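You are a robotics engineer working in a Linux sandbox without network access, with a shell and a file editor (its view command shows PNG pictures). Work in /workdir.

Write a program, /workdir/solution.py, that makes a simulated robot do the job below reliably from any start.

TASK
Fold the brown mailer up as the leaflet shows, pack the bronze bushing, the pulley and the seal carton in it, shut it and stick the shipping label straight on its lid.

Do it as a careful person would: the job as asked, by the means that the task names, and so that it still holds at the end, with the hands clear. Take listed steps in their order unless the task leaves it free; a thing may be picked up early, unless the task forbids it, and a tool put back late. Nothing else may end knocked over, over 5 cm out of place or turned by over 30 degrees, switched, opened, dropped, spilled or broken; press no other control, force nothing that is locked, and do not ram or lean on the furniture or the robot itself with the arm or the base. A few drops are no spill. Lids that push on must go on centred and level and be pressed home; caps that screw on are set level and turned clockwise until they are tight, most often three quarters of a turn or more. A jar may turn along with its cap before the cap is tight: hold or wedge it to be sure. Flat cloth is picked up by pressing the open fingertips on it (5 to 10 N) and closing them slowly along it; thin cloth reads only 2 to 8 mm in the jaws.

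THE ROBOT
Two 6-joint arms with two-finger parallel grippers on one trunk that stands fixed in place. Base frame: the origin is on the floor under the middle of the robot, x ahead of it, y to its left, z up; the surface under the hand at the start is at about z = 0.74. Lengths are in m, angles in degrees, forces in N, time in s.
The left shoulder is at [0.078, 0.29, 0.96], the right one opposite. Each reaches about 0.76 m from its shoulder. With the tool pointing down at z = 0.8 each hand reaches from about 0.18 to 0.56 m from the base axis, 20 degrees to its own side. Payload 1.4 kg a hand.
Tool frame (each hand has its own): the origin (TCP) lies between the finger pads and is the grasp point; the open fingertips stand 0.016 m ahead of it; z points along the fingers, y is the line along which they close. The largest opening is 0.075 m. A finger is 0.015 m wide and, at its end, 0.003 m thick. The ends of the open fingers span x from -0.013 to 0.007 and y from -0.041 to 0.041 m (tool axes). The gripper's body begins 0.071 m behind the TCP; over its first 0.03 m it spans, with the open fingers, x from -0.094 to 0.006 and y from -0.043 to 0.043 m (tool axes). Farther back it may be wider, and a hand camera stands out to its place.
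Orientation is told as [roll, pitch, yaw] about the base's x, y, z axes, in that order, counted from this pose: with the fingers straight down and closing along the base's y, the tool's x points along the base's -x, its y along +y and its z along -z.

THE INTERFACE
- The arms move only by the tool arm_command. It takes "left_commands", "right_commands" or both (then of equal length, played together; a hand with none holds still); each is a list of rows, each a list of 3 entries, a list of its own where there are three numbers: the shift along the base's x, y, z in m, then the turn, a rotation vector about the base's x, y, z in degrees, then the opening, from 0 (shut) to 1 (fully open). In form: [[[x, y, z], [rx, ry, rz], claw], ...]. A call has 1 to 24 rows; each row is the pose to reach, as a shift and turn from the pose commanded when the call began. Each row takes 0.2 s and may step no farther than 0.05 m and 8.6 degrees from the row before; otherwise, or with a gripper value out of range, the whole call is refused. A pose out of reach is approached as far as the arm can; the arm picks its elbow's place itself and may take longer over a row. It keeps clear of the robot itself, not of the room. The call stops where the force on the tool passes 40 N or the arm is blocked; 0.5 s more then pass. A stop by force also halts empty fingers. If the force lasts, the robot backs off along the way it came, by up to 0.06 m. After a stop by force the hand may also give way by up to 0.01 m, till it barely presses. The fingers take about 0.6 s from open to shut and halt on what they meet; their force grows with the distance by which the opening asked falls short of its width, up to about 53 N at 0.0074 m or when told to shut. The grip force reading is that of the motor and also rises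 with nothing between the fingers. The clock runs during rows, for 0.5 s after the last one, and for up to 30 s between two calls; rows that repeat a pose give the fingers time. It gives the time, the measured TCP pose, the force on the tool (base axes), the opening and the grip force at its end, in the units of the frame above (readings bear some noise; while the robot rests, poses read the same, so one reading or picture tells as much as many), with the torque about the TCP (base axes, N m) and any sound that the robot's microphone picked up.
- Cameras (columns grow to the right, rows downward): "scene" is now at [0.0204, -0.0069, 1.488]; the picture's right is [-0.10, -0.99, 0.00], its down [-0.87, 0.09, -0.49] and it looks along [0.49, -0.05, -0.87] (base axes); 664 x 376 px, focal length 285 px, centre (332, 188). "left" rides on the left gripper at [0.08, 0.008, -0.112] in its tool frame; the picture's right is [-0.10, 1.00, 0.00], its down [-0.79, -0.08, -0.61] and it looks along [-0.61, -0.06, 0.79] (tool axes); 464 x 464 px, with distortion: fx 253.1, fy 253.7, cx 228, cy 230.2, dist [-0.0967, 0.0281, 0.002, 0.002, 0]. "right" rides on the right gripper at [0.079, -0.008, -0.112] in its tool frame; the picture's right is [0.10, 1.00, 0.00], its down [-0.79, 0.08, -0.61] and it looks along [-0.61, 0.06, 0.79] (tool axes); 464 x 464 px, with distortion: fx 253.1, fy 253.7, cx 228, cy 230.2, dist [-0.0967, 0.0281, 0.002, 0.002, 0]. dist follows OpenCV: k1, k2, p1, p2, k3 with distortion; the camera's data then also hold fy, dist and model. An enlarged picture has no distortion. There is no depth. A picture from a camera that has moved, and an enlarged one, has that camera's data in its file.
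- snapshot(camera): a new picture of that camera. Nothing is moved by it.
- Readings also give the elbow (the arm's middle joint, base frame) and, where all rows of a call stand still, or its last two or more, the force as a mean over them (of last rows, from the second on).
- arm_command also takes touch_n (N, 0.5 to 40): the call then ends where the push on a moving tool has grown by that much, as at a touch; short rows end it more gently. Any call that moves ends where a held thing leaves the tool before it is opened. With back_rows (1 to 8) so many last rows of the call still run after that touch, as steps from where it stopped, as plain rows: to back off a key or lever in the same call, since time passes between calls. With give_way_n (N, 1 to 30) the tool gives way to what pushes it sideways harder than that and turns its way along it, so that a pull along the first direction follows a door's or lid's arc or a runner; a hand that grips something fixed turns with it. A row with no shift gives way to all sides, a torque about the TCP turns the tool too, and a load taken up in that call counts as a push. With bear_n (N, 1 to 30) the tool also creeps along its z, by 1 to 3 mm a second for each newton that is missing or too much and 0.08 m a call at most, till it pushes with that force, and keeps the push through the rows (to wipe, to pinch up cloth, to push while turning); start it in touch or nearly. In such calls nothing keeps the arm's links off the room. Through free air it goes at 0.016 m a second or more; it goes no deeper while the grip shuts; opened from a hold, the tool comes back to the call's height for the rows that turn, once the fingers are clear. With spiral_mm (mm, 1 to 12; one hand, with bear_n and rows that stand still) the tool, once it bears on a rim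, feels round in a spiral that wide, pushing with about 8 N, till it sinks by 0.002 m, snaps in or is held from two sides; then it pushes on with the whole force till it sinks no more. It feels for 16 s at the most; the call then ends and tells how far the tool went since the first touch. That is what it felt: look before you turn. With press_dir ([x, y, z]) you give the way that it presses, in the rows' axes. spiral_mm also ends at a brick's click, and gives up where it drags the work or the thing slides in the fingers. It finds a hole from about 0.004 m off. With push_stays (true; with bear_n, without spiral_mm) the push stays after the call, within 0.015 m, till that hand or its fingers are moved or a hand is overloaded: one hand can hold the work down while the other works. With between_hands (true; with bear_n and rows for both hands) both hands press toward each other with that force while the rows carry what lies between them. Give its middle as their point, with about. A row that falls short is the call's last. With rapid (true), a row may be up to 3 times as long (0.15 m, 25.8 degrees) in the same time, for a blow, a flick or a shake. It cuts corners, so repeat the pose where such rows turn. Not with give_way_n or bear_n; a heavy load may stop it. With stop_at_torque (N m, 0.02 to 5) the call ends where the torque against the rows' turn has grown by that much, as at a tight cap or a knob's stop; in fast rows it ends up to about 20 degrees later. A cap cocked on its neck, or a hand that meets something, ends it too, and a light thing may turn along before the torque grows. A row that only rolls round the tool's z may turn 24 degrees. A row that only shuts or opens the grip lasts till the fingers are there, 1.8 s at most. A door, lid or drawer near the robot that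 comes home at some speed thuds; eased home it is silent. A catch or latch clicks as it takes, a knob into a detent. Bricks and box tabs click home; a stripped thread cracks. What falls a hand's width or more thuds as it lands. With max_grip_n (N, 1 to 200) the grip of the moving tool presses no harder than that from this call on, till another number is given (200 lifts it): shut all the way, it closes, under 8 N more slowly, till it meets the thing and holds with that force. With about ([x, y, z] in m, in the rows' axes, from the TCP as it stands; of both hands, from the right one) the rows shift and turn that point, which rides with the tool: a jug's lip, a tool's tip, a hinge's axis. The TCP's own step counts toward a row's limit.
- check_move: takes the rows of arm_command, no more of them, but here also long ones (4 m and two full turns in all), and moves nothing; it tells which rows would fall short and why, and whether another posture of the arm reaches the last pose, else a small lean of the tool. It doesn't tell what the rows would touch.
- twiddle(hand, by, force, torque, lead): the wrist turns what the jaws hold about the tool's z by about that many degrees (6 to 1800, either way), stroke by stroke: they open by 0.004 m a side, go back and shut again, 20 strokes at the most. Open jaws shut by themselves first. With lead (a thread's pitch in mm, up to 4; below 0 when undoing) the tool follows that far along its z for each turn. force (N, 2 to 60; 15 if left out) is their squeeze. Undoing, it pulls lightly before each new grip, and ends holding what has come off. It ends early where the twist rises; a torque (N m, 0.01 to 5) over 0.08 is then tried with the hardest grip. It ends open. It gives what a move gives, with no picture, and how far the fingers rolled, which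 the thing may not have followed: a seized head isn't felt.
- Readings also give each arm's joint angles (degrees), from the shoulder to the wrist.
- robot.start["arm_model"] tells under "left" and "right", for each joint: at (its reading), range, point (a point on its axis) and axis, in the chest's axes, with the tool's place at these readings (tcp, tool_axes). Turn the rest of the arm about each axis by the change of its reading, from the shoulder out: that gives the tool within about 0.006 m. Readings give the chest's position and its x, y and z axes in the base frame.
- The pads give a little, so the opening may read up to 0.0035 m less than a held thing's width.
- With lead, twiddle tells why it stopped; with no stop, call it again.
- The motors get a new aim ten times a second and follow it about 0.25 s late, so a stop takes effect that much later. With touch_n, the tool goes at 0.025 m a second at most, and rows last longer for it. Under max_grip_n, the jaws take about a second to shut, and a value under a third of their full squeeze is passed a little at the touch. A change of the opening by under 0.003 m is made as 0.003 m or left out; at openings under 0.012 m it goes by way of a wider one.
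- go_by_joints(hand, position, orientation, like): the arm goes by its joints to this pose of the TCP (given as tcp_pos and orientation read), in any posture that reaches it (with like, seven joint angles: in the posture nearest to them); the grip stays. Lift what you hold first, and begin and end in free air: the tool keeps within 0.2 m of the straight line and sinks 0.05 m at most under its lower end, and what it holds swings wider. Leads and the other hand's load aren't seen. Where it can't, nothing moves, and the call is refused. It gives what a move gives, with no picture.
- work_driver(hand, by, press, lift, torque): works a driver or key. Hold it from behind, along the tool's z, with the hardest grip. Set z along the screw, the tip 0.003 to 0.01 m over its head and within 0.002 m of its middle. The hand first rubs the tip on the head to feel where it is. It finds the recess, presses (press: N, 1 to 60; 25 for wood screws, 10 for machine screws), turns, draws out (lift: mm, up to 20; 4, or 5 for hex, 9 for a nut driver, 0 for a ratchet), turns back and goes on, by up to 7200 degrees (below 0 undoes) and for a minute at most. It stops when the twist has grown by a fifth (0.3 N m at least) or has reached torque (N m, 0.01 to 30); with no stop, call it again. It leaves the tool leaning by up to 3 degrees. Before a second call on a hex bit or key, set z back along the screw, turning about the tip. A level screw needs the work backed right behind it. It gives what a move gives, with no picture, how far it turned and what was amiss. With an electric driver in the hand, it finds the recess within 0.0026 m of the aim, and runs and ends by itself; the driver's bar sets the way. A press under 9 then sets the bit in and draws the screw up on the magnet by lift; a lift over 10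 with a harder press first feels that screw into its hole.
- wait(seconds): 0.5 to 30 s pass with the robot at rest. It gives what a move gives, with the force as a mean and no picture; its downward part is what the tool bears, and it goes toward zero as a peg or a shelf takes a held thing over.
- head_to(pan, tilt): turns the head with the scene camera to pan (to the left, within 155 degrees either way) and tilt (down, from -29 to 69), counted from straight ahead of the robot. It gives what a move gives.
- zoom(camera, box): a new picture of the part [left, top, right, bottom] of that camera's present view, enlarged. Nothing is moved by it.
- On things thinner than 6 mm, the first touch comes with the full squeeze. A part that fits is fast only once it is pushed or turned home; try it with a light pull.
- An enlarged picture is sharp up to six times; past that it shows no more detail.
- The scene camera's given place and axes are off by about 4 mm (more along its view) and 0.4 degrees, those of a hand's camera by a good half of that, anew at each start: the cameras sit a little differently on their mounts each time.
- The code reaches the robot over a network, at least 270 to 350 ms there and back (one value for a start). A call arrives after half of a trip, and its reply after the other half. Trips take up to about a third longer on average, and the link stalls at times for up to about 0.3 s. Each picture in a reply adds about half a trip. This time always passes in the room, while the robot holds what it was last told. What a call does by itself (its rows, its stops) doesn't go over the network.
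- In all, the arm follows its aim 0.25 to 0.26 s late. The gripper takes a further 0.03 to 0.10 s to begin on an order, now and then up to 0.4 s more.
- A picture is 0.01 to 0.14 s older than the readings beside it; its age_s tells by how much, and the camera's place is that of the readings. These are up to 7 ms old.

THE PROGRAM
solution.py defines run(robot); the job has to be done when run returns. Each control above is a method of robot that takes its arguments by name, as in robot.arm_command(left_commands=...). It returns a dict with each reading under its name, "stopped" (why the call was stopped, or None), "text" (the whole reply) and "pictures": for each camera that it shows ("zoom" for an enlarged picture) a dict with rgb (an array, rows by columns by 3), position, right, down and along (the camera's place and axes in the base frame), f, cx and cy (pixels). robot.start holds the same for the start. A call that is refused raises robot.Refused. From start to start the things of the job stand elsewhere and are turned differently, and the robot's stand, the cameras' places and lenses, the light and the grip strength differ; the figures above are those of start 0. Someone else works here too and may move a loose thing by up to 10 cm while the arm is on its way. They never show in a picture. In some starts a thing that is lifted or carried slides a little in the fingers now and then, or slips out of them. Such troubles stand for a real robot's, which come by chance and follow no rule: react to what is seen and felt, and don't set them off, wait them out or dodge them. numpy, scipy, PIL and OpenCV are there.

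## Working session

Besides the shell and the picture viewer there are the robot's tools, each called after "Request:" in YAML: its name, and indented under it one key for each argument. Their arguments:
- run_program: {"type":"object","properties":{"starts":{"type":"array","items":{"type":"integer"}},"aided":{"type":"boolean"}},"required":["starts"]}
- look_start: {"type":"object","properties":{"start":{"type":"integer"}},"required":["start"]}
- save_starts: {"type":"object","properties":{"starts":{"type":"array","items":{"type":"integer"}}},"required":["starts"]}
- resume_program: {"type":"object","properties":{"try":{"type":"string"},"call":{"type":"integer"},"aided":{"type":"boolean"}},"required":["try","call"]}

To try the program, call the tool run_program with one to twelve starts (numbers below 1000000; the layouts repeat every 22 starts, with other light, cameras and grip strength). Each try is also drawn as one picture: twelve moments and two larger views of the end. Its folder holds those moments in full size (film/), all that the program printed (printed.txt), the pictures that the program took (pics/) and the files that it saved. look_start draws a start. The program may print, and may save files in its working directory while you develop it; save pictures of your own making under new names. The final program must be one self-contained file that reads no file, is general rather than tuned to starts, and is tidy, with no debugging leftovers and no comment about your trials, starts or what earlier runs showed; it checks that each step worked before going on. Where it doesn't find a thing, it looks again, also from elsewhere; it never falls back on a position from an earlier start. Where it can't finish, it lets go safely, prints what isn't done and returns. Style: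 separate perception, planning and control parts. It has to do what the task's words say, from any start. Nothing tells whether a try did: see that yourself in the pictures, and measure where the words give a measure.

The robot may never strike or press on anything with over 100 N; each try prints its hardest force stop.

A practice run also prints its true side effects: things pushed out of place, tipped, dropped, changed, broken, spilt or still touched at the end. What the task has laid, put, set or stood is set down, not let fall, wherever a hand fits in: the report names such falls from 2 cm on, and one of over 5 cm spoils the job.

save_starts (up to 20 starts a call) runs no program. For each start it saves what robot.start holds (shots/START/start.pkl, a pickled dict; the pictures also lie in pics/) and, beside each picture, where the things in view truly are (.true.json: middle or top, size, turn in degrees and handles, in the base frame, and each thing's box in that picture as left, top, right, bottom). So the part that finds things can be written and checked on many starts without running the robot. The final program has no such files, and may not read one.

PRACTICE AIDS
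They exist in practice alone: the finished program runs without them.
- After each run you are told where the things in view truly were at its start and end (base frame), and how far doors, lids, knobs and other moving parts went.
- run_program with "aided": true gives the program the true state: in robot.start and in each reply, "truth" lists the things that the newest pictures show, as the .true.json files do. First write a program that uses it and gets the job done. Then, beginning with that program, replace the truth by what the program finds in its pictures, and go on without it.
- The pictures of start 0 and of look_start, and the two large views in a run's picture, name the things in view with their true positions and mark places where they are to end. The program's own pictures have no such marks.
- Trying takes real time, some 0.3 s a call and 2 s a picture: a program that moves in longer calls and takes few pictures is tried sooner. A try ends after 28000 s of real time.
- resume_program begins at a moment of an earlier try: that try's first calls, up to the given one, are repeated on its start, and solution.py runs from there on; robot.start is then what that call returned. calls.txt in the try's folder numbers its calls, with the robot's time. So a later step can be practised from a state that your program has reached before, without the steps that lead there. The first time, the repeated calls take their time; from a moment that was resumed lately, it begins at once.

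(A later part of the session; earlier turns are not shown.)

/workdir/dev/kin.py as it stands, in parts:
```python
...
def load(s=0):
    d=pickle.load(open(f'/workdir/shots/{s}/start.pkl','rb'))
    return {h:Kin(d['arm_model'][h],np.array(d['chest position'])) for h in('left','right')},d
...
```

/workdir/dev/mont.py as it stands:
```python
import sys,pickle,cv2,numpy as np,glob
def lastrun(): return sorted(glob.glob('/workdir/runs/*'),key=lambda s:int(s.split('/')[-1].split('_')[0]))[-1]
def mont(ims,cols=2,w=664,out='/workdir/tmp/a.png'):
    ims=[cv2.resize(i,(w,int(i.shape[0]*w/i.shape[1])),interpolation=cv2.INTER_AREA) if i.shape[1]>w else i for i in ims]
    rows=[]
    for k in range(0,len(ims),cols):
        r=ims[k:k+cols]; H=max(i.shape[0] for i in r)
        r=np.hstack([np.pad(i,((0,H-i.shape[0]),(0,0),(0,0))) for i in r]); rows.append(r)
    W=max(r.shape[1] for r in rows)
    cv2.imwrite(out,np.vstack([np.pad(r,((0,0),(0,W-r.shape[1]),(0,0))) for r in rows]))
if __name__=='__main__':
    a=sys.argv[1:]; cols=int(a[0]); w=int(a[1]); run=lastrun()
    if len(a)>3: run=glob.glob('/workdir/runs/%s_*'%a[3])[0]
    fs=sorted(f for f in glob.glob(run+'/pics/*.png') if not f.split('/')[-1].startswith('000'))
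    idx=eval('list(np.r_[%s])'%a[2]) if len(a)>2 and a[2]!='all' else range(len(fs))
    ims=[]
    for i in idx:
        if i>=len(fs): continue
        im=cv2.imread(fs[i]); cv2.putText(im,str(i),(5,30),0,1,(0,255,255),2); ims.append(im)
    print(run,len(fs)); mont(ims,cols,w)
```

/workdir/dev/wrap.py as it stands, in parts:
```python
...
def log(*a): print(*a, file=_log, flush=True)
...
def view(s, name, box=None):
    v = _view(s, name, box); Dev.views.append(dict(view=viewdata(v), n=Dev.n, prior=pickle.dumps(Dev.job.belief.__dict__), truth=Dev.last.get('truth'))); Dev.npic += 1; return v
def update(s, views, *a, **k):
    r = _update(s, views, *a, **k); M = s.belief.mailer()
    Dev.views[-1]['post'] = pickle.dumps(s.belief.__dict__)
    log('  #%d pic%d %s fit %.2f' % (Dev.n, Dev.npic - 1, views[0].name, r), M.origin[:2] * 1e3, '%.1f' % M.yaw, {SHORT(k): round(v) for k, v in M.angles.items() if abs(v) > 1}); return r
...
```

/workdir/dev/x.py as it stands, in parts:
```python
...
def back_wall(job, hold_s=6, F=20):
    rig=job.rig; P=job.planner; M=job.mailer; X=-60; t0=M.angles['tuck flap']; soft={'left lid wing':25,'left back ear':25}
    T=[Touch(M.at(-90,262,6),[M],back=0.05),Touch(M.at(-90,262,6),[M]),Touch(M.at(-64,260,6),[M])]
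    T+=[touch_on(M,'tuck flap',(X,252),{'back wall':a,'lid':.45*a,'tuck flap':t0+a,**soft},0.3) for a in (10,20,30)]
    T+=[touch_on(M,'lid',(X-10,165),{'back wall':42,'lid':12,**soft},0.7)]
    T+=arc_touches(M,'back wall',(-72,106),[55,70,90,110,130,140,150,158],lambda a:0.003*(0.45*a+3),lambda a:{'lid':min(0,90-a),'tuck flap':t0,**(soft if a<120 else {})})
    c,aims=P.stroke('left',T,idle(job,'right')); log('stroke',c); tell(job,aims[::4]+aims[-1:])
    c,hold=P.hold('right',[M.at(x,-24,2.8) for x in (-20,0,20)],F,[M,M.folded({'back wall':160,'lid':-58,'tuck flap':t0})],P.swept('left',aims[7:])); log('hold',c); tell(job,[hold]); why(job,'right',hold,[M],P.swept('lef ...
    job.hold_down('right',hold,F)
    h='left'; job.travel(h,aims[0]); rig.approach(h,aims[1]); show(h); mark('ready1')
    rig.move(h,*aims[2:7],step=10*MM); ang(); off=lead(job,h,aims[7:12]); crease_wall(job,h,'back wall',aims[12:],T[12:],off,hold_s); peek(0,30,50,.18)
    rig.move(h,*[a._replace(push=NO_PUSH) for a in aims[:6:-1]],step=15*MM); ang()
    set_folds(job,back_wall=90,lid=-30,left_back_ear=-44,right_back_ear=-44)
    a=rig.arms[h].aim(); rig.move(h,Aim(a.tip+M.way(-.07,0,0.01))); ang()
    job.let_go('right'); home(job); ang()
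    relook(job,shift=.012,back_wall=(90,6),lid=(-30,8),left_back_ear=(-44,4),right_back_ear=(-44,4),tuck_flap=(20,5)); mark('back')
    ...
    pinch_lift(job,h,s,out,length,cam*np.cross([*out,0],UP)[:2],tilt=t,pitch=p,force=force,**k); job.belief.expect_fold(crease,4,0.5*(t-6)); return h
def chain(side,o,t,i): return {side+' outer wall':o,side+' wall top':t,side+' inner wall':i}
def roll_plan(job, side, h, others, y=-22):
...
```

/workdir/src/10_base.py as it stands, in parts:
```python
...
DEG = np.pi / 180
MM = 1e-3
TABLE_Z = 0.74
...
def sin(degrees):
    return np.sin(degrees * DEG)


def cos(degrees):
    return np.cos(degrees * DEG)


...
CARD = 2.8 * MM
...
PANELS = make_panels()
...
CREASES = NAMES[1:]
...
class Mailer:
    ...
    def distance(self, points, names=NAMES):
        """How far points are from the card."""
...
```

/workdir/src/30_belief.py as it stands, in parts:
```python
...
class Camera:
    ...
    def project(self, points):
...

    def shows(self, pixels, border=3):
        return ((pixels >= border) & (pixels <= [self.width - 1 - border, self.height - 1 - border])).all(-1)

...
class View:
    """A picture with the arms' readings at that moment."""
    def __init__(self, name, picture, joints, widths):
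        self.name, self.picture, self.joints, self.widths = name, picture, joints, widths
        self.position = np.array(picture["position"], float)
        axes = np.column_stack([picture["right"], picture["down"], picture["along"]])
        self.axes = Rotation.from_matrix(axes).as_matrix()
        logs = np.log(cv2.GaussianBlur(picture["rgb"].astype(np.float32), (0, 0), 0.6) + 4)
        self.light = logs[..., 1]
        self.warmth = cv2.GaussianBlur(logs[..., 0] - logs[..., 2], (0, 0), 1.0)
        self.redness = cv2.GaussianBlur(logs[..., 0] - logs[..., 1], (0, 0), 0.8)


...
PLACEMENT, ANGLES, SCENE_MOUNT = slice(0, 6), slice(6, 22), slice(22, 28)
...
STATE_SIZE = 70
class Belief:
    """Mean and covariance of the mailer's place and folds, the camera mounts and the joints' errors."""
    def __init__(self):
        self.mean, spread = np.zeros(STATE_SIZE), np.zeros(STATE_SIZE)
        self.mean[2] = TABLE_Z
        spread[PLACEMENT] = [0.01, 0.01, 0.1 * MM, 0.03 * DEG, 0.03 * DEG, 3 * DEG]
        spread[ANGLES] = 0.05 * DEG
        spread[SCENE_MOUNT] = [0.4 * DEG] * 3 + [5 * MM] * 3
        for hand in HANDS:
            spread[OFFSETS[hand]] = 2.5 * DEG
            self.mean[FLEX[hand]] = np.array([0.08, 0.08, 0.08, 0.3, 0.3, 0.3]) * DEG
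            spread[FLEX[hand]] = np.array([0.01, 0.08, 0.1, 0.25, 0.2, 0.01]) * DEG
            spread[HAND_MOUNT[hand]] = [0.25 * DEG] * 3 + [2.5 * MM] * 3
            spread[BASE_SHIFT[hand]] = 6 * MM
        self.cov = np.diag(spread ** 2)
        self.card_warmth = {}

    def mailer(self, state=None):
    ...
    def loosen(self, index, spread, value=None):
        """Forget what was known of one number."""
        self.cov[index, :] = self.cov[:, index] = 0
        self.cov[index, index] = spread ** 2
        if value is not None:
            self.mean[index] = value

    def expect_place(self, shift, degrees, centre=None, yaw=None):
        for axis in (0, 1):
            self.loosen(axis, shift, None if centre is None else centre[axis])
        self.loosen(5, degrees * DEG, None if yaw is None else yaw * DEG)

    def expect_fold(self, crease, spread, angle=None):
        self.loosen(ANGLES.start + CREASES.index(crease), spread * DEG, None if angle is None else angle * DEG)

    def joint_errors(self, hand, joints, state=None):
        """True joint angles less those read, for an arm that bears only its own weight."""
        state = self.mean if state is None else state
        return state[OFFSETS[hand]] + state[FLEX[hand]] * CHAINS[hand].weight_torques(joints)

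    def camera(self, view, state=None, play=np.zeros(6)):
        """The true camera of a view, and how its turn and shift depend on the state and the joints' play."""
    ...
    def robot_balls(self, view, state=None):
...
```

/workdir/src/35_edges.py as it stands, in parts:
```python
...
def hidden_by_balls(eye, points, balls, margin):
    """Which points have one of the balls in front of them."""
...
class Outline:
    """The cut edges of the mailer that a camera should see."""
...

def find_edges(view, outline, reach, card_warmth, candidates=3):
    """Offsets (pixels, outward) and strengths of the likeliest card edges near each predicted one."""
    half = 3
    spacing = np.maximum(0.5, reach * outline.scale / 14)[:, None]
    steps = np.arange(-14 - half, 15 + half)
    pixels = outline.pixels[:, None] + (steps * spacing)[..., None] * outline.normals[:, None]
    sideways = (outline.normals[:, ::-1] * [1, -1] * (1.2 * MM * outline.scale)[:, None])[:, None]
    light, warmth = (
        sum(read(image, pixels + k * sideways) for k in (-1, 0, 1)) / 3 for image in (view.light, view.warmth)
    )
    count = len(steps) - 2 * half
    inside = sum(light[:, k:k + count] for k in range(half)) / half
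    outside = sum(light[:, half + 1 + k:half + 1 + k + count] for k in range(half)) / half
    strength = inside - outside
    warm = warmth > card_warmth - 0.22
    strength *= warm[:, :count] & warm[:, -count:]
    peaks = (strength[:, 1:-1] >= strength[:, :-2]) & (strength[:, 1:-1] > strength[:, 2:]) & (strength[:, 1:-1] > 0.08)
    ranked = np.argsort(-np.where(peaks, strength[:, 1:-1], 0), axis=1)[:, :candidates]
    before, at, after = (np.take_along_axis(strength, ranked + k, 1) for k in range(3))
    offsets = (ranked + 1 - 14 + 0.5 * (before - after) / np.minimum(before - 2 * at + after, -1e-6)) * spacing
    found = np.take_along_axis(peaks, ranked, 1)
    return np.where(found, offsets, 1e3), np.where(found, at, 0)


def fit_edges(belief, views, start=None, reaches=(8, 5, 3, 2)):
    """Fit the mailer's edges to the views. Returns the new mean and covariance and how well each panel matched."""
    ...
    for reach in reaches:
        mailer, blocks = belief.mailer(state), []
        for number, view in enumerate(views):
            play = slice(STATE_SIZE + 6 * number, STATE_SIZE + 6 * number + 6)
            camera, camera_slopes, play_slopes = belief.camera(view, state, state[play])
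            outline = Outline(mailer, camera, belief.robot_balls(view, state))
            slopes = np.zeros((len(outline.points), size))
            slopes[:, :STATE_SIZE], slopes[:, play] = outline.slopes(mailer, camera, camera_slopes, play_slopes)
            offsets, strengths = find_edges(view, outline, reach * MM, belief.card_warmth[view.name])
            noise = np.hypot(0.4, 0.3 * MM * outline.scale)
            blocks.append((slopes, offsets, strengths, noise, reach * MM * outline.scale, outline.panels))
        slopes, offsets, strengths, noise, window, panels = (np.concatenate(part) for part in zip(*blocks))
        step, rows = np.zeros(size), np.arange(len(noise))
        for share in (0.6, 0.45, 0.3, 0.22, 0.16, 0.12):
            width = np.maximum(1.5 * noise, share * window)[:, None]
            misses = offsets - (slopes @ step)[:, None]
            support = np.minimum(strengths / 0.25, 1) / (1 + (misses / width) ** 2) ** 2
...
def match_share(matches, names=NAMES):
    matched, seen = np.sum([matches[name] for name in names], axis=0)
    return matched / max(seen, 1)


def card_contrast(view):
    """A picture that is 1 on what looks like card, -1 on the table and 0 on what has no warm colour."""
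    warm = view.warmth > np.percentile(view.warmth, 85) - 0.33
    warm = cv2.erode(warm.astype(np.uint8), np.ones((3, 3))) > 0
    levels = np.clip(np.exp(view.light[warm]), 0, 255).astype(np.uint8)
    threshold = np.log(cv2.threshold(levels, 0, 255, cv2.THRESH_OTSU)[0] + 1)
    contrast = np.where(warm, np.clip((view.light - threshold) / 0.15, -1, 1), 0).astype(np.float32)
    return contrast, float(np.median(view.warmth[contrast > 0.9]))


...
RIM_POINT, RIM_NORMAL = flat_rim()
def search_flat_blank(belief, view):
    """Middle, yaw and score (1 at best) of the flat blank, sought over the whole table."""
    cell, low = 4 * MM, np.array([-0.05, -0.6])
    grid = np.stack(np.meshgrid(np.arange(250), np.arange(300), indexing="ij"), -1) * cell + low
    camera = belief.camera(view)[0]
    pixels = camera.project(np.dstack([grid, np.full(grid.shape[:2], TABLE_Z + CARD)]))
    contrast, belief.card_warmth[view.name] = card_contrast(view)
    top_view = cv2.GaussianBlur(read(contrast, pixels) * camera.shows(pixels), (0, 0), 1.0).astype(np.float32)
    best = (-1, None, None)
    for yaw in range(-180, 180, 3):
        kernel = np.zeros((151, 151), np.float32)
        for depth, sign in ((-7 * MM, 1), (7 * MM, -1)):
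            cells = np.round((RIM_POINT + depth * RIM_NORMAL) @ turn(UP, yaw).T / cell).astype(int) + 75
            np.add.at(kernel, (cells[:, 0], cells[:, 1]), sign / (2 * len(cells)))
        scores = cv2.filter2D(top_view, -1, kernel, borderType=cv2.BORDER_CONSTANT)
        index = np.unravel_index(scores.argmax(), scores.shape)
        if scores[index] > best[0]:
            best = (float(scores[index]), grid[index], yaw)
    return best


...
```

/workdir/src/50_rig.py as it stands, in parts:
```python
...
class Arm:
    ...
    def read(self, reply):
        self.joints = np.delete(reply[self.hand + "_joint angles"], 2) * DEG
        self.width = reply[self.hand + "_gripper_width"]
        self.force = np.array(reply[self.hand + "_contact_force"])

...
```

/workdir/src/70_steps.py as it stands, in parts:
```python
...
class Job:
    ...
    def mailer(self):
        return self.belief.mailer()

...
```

View /workdir/tmp/a.png

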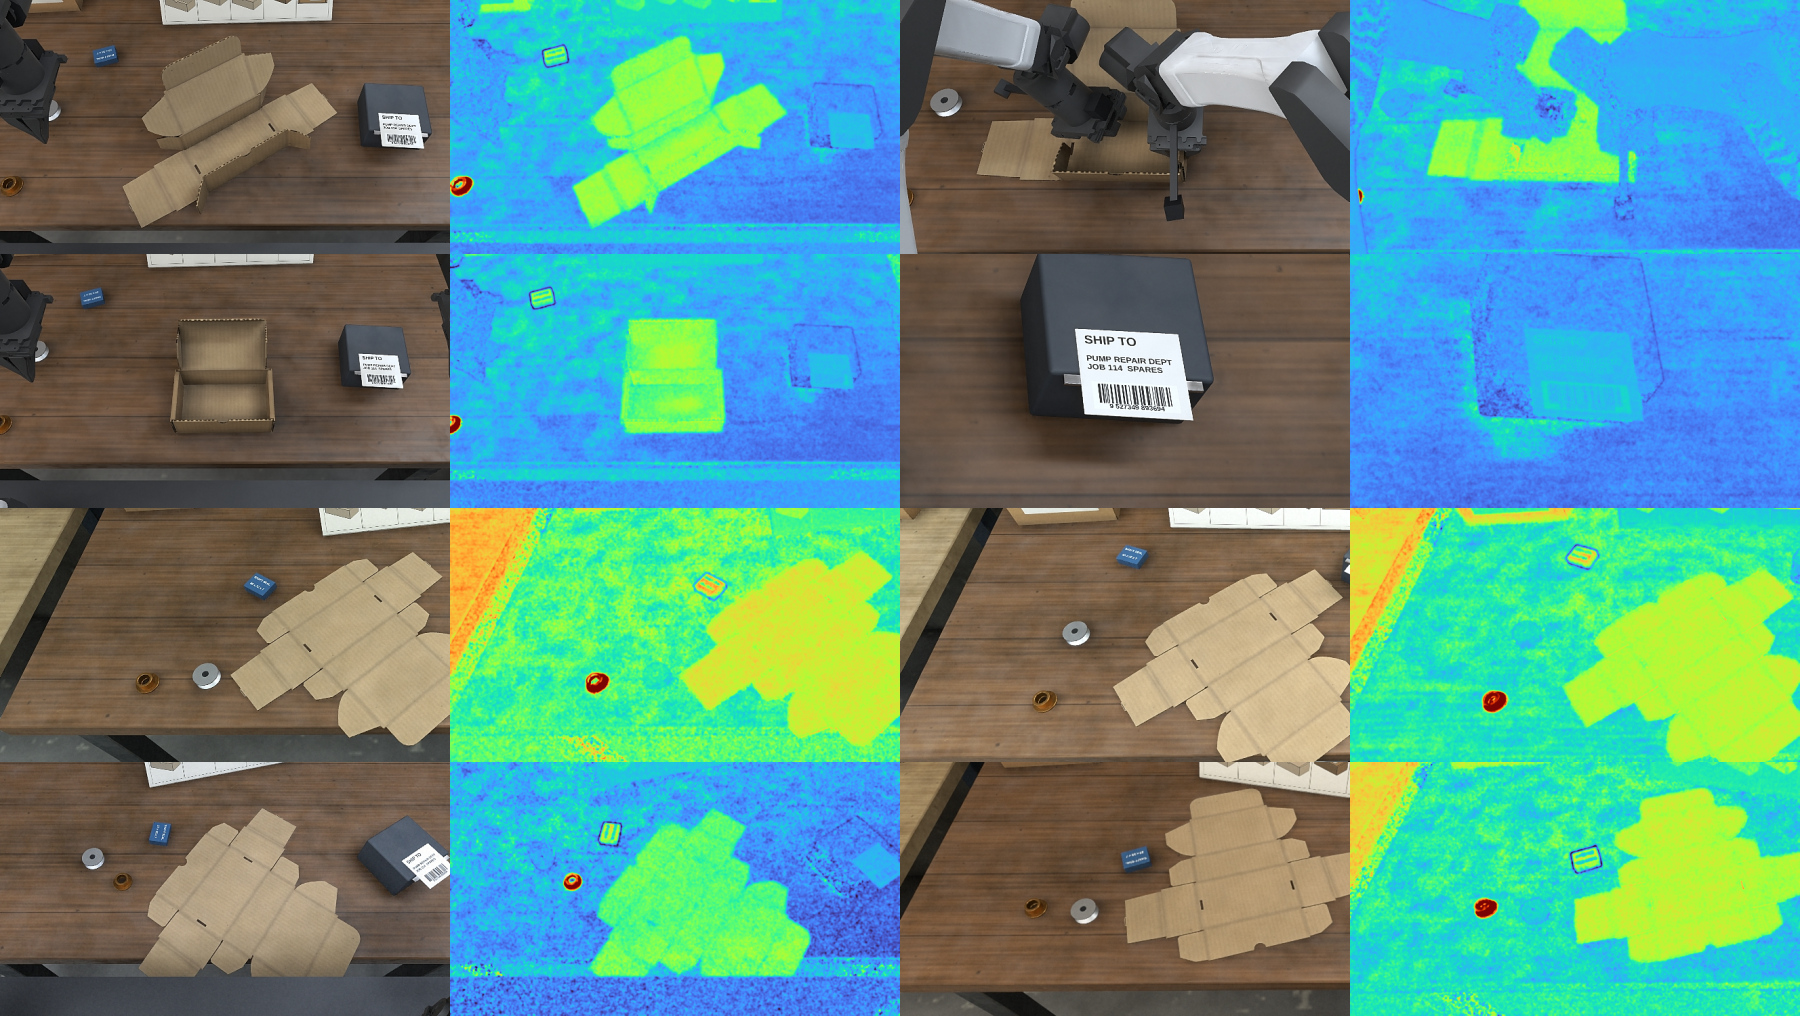

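```bash
cd /workdir && cat > tmp/t.py <<'E'
import sys,json,glob,pickle; sys.path.insert(0,'/workdir/dev')
exec(''.join(open(f).read() for f in sorted(glob.glob('/workdir/src/*.py'))))
np.set_printoptions(suppress=True,precision=2,linewidth=200)
for run in sorted(glob.glob('/workdir/runs/086_*')+glob.glob('/workdir/runs/022_*')):
    Vs=pickle.load(open(run+'/views.pkl','rb'))
    for name in ('scene','left'):
        V=[v for v in Vs if v['view'][0]==name and 'post' in v]
        if not V: continue
        v=V[0]; B=Belief(); B.__dict__.update(pickle.loads(v['post'])); view=View(*v['view']); cam=B.camera(view)[0]; M=B.mailer()
        L=np.log(cv2.GaussianBlur(view.picture['rgb'].astype(np.float32),(0,0),1.2)+4); Y=2*L[...,1]-L[...,0]-L[...,2]; W=L[...,0]-L[...,2]; G=L[...,1]
        def st(P):
            P=P[~hidden_by_balls(cam.position,P,B.robot_balls(view),.01)]; px=cam.project(P); px=px[cam.shows(px)]
            return [np.percentile(read(I,px),[5,50,95]) for I in (Y,W,G)] if len(px) else None
        P=lambda d:(RIM_POINT+d*RIM_NORMAL)@M.axes.T+M.origin
        c=st(P(-.01)); t=st(np.vstack([P(d)[M.distance(P(d))>.008] for d in (.015,.03,.05)]))
        out='%s %s card Y%s W%.2f G%.2f | table dY%s dW%s dG%s'%(run[-8:],name[0],c[0],c[1][1],c[2][1],t[0]-c[0][1],t[1]-c[1][1],t[2]-c[2][1])
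        for n in ('bronze bushing','pulley','seal carton','shipping label'):
            T={t['name']:t for u in Vs for t in u['truth'] or []}
            if n in T and name=='scene':
                p=np.array(T[n]['centre'])+np.r_[M.origin[:2]-T['brown mailer']['centre'][:2],.007*(n[1]!='h')]; s=st(p+np.array([[cos(a),sin(a),0] for a in range(0,360,10)])*.012)
                if s: out+=' %s %s'%(n[:2],np.array([s[k][1]-c[k][1] for k in range(3)]))
        print(out)
E
python3 tmp/t.py
```

```text
Traceback (most recent call last):
  File "/workdir/tmp/t.py", line 5, in <module>
    Vs=pickle.load(open(run+'/views.pkl','rb'))
                   ~~~~^^^^^^^^^^^^^^^^^^^^^^^
FileNotFoundError: [Errno 2] No such file or directory: '/workdir/runs/022_start13/views.pkl'
```

```bash
cd /workdir && sed -i "s#+glob.glob('/workdir/runs/022_\*')#+glob.glob('/workdir/runs/025_*')#" tmp/t.py && python3 tmp/t.py
```

```text
5_start5 s card Y[0.08 0.11 0.12] W0.36 G4.93 | table dY[-0.13 -0.1  -0.07] dW[-0.33  0.09  0.17] dG[-0.75 -0.59 -0.43] br [-0.11  0.14 -0.45] pu [-0.09  0.16 -0.63] se [-0.11  0.11 -0.61] sh [-0.12  0.04 -0.7 ]
5_start5 l card Y[0.07 0.09 0.11] W0.45 G4.94 | table dY[-0.15 -0.11 -0.07] dW[-0.18  0.08  0.16] dG[-0.68 -0.56 -0.3 ]
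6_start1 s card Y[0.13 0.14 0.16] W0.34 G5.11 | table dY[-0.12 -0.08 -0.05] dW[-0.37  0.1   0.19] dG[-0.86 -0.57 -0.43] br [ 0.11  0.51 -0.74] pu [-0.09 -0.4  -0.15] se [-0.01 -0.97 -0.32] sh [-0.13 -0.35  0.32]
6_start1 l card Y[0.13 0.13 0.15] W0.34 G5.11 | table dY[-0.12 -0.1  -0.04] dW[-0.37 -0.08  0.14] dG[-2.46 -0.35 -0.19]
_start10 s card Y[0.11 0.13 0.14] W0.45 G5.02 | table dY[-0.12 -0.1  -0.06] dW[-0.15  0.11  0.19] dG[-0.85 -0.57 -0.39] br [ 0.15  0.59 -0.75] pu [-0.1  -0.37 -0.15] se [-0.08 -0.88 -0.22] sh [-0.12 -0.42  0.36]
_start10 l card Y[0.12 0.13 0.15] W0.44 G5.20 | table dY[-0.14 -0.09 -0.07] dW[-0.33  0.08  0.18] dG[-0.75 -0.52  0.11]
_start12 s card Y[-0.04  0.08  0.1 ] W0.29 G5.06 | table dY[-0.13 -0.1  -0.07] dW[-0.45  0.05  0.16] dG[-0.76 -0.56 -0.4 ] br [ 0.16  0.58 -0.8 ] pu [-0.08 -0.36 -0.1 ] se [-0.02 -0.94 -0.28] sh [-0.08 -0.31  0.32]
_start12 l card Y[-0.05  0.06  0.08] W0.26 G4.92 | table dY[-0.11 -0.08 -0.06] dW[-0.43  0.09  0.18] dG[-0.71 -0.44 -0.26]
_start15 s card Y[0.13 0.14 0.15] W0.41 G5.28 | table dY[-0.1  -0.07 -0.04] dW[-0.08  0.14  0.22] dG[-0.84 -0.58 -0.41] br [ 0.17  0.59 -0.72] pu [-0.08 -0.33 -0.19] se [-0.03 -0.98 -0.35] sh [-0.14 -0.41  0.19]
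_start15 l card Y[0.12 0.14 0.16] W0.49 G5.28 | table dY[-0.11 -0.08 -0.03] dW[-0.37  0.11  0.25] dG[-0.78 -0.52 -0.32]
_start19 s card Y[0.11 0.13 0.14] W0.35 G5.22 | table dY[-0.11 -0.08 -0.05] dW[-0.39  0.11  0.2 ] dG[-0.92 -0.57 -0.39] br [ 0.13  0.49 -0.68] pu [-0.09 -0.4  -0.2 ] se [-0.03 -0.9  -0.24] sh [-0.12 -0.35  0.23]
_start19 l card Y[0.09 0.11 0.13] W0.32 G5.15 | table dY[-0.13 -0.08 -0.06] dW[-0.14  0.12  0.21] dG[-0.65 -0.52 -0.32]
6_start4 s card Y[0.15 0.17 0.19] W0.45 G5.18 | table dY[-0.14 -0.1  -0.06] dW[-0.44  0.07  0.19] dG[-1.06 -0.59 -0.35] br [ 0.2   0.58 -0.85] pu [-0.11 -0.37 -0.21] se [-0.07 -0.98 -0.24] sh [-0.16 -0.44  0.29]
6_start4 l card Y[0.14 0.16 0.17] W0.50 G5.10 | table dY[-0.14 -0.1  -0.07] dW[-0.16  0.11  0.21] dG[-0.66 -0.55 -0.2 ]
```

```bash
cd /workdir && cp -r src old/src_086 && cp dev/x.py old/x_086.py && cp dev/wrap.py old/wrap_086.py && python3 - <<'E'
s=open('src/30_belief.py').read()
s=s.replace('''        self.redness = cv2.GaussianBlur(logs[..., 0] - logs[..., 1], (0, 0), 0.8)
''','''        self.yellow = cv2.GaussianBlur(2 * logs[..., 1] - logs[..., 0] - logs[..., 2], (0, 0), 1.0)


class Colours(NamedTuple):
    """How lit card looks to one camera, and how yellow the table is."""
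    light: float
    warmth: float
    yellow: float
    table_yellow: float
''')
s=s.replace("        self.card_warmth = {}\n","        self.colours = {}\n")
s=s.replace('''    def shows(self''','''    def back_project(self, pixel, height):
        """The place at a height that a pixel shows."""
        f = self.picture["f"]
        matrix = np.array([[f, 0, self.picture["cx"]], [0, self.picture.get("fy", f), self.picture["cy"]], [0, 0, 1]], float)
        level = cv2.undistortPoints(np.array([[pixel]], float), matrix, np.array(self.picture.get("dist", [0] * 5), float))
        ray = self.axes @ np.r_[level[0, 0], 1]
        return self.position + ray * (height - self.position[2]) / min(ray[2], -1e-3)

    def scale_at(self, place):
        """Pixels per metre."""
        return self.picture["f"] / max((place - self.position) @ self.axes[:, 2], 1e-3)

    def shows(self''')
s=s.replace('''    def joint_errors(self''','''    def spread(self):
        return np.sqrt(np.diag(self.cov))

    def fix_calibration(self):
        """From now on pictures tell of the mailer alone."""
        for index in range(ANGLES.stop, STATE_SIZE):
            self.loosen(index, 1e-5)

    def joint_errors(self''')
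open('src/30_belief.py','w').write(s)
s=open('src/35_edges.py').read()
s=s.replace("def find_edges(view, outline, reach, card_warmth, candidates=3):","def find_edges(view, outline, reach, colours, candidates=3):")
s=s.replace('''    light, warmth = (
        sum(read(image, pixels + k * sideways) for k in (-1, 0, 1)) / 3 for image in (view.light, view.warmth)
    )''','''    light, warmth = (
        sum(read(image, pixels + k * sideways) for k in (-1, 0, 1)) / 3 for image in (view.light + 2 * view.yellow, view.warmth)
    )''')
s=s.replace("card_warmth - 0.22","colours.warmth - 0.22").replace("belief.card_warmth[view.name])","belief.colours[view.name])")
s=s.replace('''    return contrast, float(np.median(view.warmth[contrast > 0.9]))''','''    card = [np.median(image[contrast > 0.9]) for image in (view.light, view.warmth, view.yellow)]
    return contrast, Colours(*card, np.median(view.yellow[contrast < -0.9]))''')
s=s.replace("card, -1 on the table and 0 on what has no warm colour.","flat card, -1 on the table and 0 on what has no warm colour.")
s=s.replace("belief.card_warmth[view.name] =","belief.colours[view.name] =")
s+='''

def colours_round_blank(belief, view):
    """The colours on both sides of the rim of the flat blank, whose place is known."""
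    mailer, camera, balls = belief.mailer(), belief.camera(view)[0], belief.robot_balls(view)

    def medians(depths):
        points = np.vstack([RIM_POINT + depth * RIM_NORMAL for depth in depths]) @ mailer.axes.T + mailer.origin
        pixels = camera.project(points[~hidden_by_balls(camera.position, points, balls, 0.01)])
        values = np.array([read(image, pixels[camera.shows(pixels)]) for image in (view.light, view.warmth, view.yellow)])
        return np.median(values[:, values[1] > belief.colours[view.name].warmth - 0.22], axis=1)

    return Colours(*medians((-0.01, -0.02)), medians((0.01, 0.02, 0.04))[2])
'''
open('src/35_edges.py','w').write(s)
E
cat > src/37_shape.py <<'E'


def card_evidence(view, colours):
    """A picture that is 1 on card, lit or shaded, -1 on the table and 0 on all else."""
    gap = max(colours.yellow - colours.table_yellow, 0.06)
    yellow = np.clip((view.yellow - colours.yellow + gap / 2) / (gap / 4), -1, 1)
    bright = np.clip((view.light - colours.light + 0.25) / 0.1, 0, 1)
    warm = cv2.erode((view.warmth > colours.warmth - 0.24).astype(np.uint8), np.ones((3, 3)))
    return (warm * np.minimum(yellow + bright, 1)).astype(np.float32)


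CORNER_PANEL = np.concatenate([[number] * len(panel.outline) for number, panel in enumerate(PANELS.values())])
CORNER_POINT = np.vstack([np.c_[panel.outline, np.full(len(panel.outline), CARD / 2)] for panel in PANELS.values()])
CORNER_SPLITS = np.flatnonzero(np.diff(CORNER_PANEL)) + 1


def corners_of(mailer):
    return np.einsum("nij,nj->ni", mailer.rotations[CORNER_PANEL], CORNER_POINT) + mailer.shifts[CORNER_PANEL]


def silhouette(mailer, camera):
    mask = np.zeros((camera.height, camera.width), np.uint8)
    polygons = np.split(np.round(16 * camera.project(corners_of(mailer))).astype(np.int32), CORNER_SPLITS)
    for polygon in polygons:
        cv2.fillPoly(mask, [polygon], 1, shift=4)
    cv2.polylines(mask, polygons, True, 1, max(1, round(0.5 * CARD * camera.scale_at(mailer.origin))), shift=4)
    return mask


def shape_moves():
    """The changes of the state that a search tries: of the place, of one crease, of a crease against the next."""
    basis = np.eye(ANGLES.stop)
    folds = dict(zip(CREASES, basis[ANGLES] * DEG))
    moves = [basis[0] * 0.7 * MM, basis[1] * 0.7 * MM, basis[5] * 0.25 * DEG] + list(folds.values())
    return moves + [folds[panel.parent] - folds[name] for name, panel in PANELS.items()
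                    if panel.parent in folds and panel.axis @ PANELS[panel.parent].axis > 0.5]


SHAPE_MOVES = shape_moves()


class ShapeSearch:
    """Seeks the mailer's place and folds by its silhouette."""

    def __init__(self, belief, view):
        self.belief, self.camera = belief, belief.camera(view)[0]
        self.evidence = card_evidence(view, belief.colours[view.name])
        self.pixel_area = (self.camera.scale_at(belief.mean[:3]) * MM) ** -2
        self.expected, self.spread = belief.mean[:ANGLES.stop], belief.spread()[:ANGLES.stop]

    def score(self, state):
        """The area of card that a state explains (square mm), less costs for what is unlikely."""
        mailer = self.belief.mailer(state)
        explained = cv2.sumElems(self.evidence * silhouette(mailer, self.camera))[0] * self.pixel_area
        sunk = np.maximum(TABLE_Z - corners_of(mailer)[:, 2], 0).max() / MM
        return explained - 30 * np.log1p(((state - self.expected) / self.spread) ** 2).sum() - 20 * sunk

    def climb(self, state, sizes=(30, 12, 5, 2)):
        best = self.score(state)
        for size in sizes:
            for _ in range(3):
                before = best
                for move in SHAPE_MOVES:
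                    for step in (size * move, -size * move):
                        while (score := self.score(state + step)) > best:
                            state, best = state + step, score
                if best < before + 20:
                    break
        return best, state

    def relocated(self, state, reach=0.14):
        """The same shape at the place and yaw where it fits best."""
        options, pad = [], int(reach * self.camera.scale_at(state[:3]))
        evidence = np.pad(self.evidence, pad)
        for swing in range(-40, 41, 8):
            turned = state.copy()
            turned[5] += swing * DEG
            scores = cv2.matchTemplate(evidence, silhouette(self.belief.mailer(turned), self.camera).astype(np.float32), cv2.TM_CCORR)
            shift = np.array(cv2.minMaxLoc(scores)[3]) - pad
            turned[:3] = self.camera.back_project(self.camera.project(state[:3]) + shift, TABLE_Z)
            options.append((self.score(turned), turned))
        return max(options, key=lambda option: option[0])[1]

    def misfit(self, state):
        """The area (square mm) of the larger patches in which a state and the picture disagree."""
        mask = silhouette(self.belief.mailer(state), self.camera)
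        card = cv2.GaussianBlur(self.evidence, (0, 0), 1.5)
        count, pieces = cv2.connectedComponents((card > 0.4).astype(np.uint8))
        shares = np.bincount(pieces[mask > 0], minlength=count) / np.maximum(np.bincount(pieces.ravel()), 1)
        wrong = np.where(mask > 0, card < -0.4, (pieces > 0) & (shares[pieces] > 0.2))
        side = int(5 / np.sqrt(self.pixel_area)) + 1
        return cv2.morphologyEx(wrong.astype(np.uint8), cv2.MORPH_OPEN, np.ones((side, side))).sum() * self.pixel_area

    def best(self, earlier):
        """The best state near the expected one and near an earlier one, or else wherever the mailer has gone."""
        options = [self.climb(self.expected), self.climb(earlier)]
        state = max(options, key=lambda option: option[0])[1]
        if self.misfit(state) > 400:
            options += [self.climb(self.relocated(start), (12, 5, 30, 12, 5, 2)) for start in (self.expected, earlier)]
        return max(options, key=lambda option: option[0])[1]
E
cat > tmp/t.py <<'E'
import sys,json,glob,pickle,time; sys.path.insert(0,'/workdir/dev')
exec(''.join(open(f).read() for f in sorted(glob.glob('/workdir/src/[1-3]*.py'))))
np.set_printoptions(suppress=True,precision=1,linewidth=200)
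SHORT = lambda k: ''.join(w[0] for w in k.replace('lid wing','Wing').replace('wall top','Top').replace('outer wall','Outer').replace('inner wall','Inner').split())
v=pickle.load(open('/workdir/runs/025_start5/views.pkl','rb'))[1]; B=Belief(); B.__dict__.update(pickle.loads(v['post'])); view=View(*v['view']); B.colours={'scene':card_contrast(view)[1]}; col=colours_round_blank(B,view); print(np.array(col)*100)
rng=np.random.default_rng(0)
for run in sys.argv[1:]:
    for k,v in enumerate(pickle.load(open('/workdir/runs/%s_start5/views.pkl'%run,'rb'))):
        if v['view'][0]!='scene' or 'post' not in v: continue
        B=Belief(); B.__dict__.update(pickle.loads(v['post'])); B.colours={'scene':col}; B.fix_calibration(); view=View(*v['view']); old=B.mailer()
        T={t['name'].replace('brown mailer ',''):t['now'] for t in v['truth'] if 'now' in t}
        B.expect_place(.01,3,B.mean[:2]+rng.normal(0,.02,2),old.yaw+rng.normal(0,5))
        for n in CREASES: B.expect_fold(n,10 if abs(old.angles[n])>3 else 1,old.angles[n]+rng.normal(0,8)*(abs(old.angles[n])>3))
        t=time.time(); S=ShapeSearch(B,view); st=S.best(S.expected); M=B.mailer(st); mis=S.misfit(st)
        B.expect_place(.004,1.5,st[:2],M.yaw)
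        for n in CREASES: B.expect_fold(n,min(5,B.spread()[6+CREASES.index(n)]/DEG),M.angles[n])
        mean,cov,m=fit_edges(B,[view],None,(6,4,3,2)); M2=B.mailer(mean)
        print(run,k,'%.1fs mis %d share %.2f'%(time.time()-t,mis,match_share(m)),(M.origin-old.origin)[:2]*1e3,(M2.origin-old.origin)[:2]*1e3,' '.join('%s %d:%d/%d'%(SHORT(n),T[n],M.angles[n]-T[n],M2.angles[n]-T[n]) for n in T if n in CREASES and max(abs(M.angles[n]-T[n]),abs(M2.angles[n]-T[n]))>3))
E
python3 tmp/t.py 047 068 069 075 078 082
```

```text
[493.5  36.2  10.7   0.5]
047 1 0.9s mis 329 share 0.72 [1.1 0.2] [0.  0.1] lW 1:14/14 tf 22:6/6 lfe -45:42/42 l -28:2/-3
068 0 0.6s mis 174 share 0.83 [-1.5  0.9] [-0.5  0.2] lfe 96:-5/-6 fw 78:-3/-4 l -28:6/2
068 2 1.2s mis 0 share 0.78 [4.5 4. ] [0.7 0. ] lW 1:40/40 lbe 96:3/-1 lT 0:11/12 lO 0:-9/-6 fw 78:-12/-9 l -28:-3/0 bw 73:3/0
069 0 0.7s mis 244 share 0.64 [-3.6  0.8] [-3.   0.5] lW 1:20/20 l -28:13/6 fw 88:-1/3
069 2 0.5s mis 0 share 0.82 [-0.6  1.2] [-0.2  0.1] lfe 96:-8/-7 lbe 96:-10/-10 l -28:-5/-2 fw 88:6/1
069 3 0.9s mis 0 share 0.65 [-0.4  1.8] [ 0.6 -0.2] lbe 96:-13/-13 tf 21:10/0 fw 88:-10/-9 l -28:-8/-3
069 5 0.9s mis 0 share 0.78 [2. 3.] [0.3 0.1] lfe 96:6/6 lI 13:-6/0 tf 21:14/3 l -28:-19/-4 fw 88:-22/-21
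069 6 0.8s mis 0 share 0.51 [ 1.9 -0.3] [2.5 0.1] lT 87:4/4 lW 1:-7/-7 lfe 89:3/3 lO 89:-1/-3 lbe 89:3/2 tf 21:4/2 fw 89:8/8 l -28:-19/-12
075 1 0.9s mis 177 share 0.34 [4. 8.] [0.5 7.2] lW 93:13/13 lT 87:-3/-3 lO 89:7/5 rT 84:-14/-15 tf 72:4/4 rO 89:-7/-9 rI 95:6/5
075 2 0.8s mis 0 share 0.70 [-0.4 -2.7] [-0.5 -0.2] lT 87:-7/-5 lW 93:-6/-3 lO 89:-3/0 lI 91:5/7 rT 84:9/14 tf 72:9/9 rO 89:61/58 rI 95:2/6
078 0 0.9s mis 203 share 0.30 [ 5.2 -5.2] [ 1.9 -3.1] lW 92:-5/-3 lT 87:-5/-8 lO 89:-7/-7 lI 91:-4/-6 tf 72:-7/-7 rO 89:5/9 l -39:12/8
082 0 0.7s mis 290 share 0.53 [10.1 -5. ] [10.  -4.4] lT 87:23/23 lW 93:-11/-8 lO 89:-6/-7 rW 20:18/12 rT 84:8/10 rO 89:79/72 tf 68:6/6 rI 95:8/9
082 1 0.8s mis 72 share 0.46 [3.2 0.9] [ 2.6 -0.3] lT 87:-24/-24 lI 91:-8/-9 rT 84:14/13 rW 93:-3/-3 rO 89:36/35 tf 68:5/5
082 2 0.7s mis 48 share 0.50 [ 7.6 -3. ] [10.   0.1] lT 87:3/0 lW 92:19/19 lO 89:-4/-3 lI 91:-4/-7 rW 93:6/6 l 77:7/6 rO 89:19/19 tf 99:-17/-18
```

```bash
cd /workdir && cat > tmp/t2.py <<'E'
import sys,json,glob,pickle,time; sys.path.insert(0,'/workdir/dev')
exec(''.join(open(f).read() for f in sorted(glob.glob('/workdir/src/[1-3]*.py'))))
import mont
v=pickle.load(open('/workdir/runs/025_start5/views.pkl','rb'))[1]; B=Belief(); B.__dict__.update(pickle.loads(v['post'])); view=View(*v['view']); B.colours={'scene':card_contrast(view)[1]}; col=colours_round_blank(B,view)
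ims=[]
for run,k in (('047',1),('069',2),('075',2),('082',2)):
    v=pickle.load(open('/workdir/runs/%s_start5/views.pkl'%run,'rb'))[k]
    B=Belief(); B.__dict__.update(pickle.loads(v['post'])); B.colours={'scene':col}; view=View(*v['view'])
    for t in v['truth']:
        n=t['name'].replace('brown mailer ','')
        if n in CREASES: B.expect_fold(n,1,t['now'])
    M=B.mailer(); cam=B.camera(view)[0]; ev=card_evidence(view,col); mask=silhouette(M,cam)
    a=cv2.resize(view.picture['rgb'][...,::-1].copy(),None,fx=3,fy=3,interpolation=cv2.INTER_CUBIC); a=np.clip(a*1.5,0,255).astype(np.uint8); b=a.copy()
    O=Outline(M,cam)
    for p in O.pixels: cv2.circle(b,tuple(np.round(p*3+1).astype(int)),1,(0,0,255),-1)
    e=cv2.cvtColor(((ev+1)*127).astype(np.uint8),cv2.COLOR_GRAY2BGR); e[...,2]=np.where(mask,e[...,2],0); e=cv2.resize(e,None,fx=3,fy=3,interpolation=0)
    x,y,w,h=cv2.boundingRect(mask); sl=np.s_[max(0,y-8)*3:(y+h+8)*3,(x-8)*3:(x+w+8)*3]
    ims+=[b[sl],e[sl]]
mont.mont(ims[:4]+ims[4:],4,480)
E
python3 tmp/t2.py
```

```text
(no output)
```

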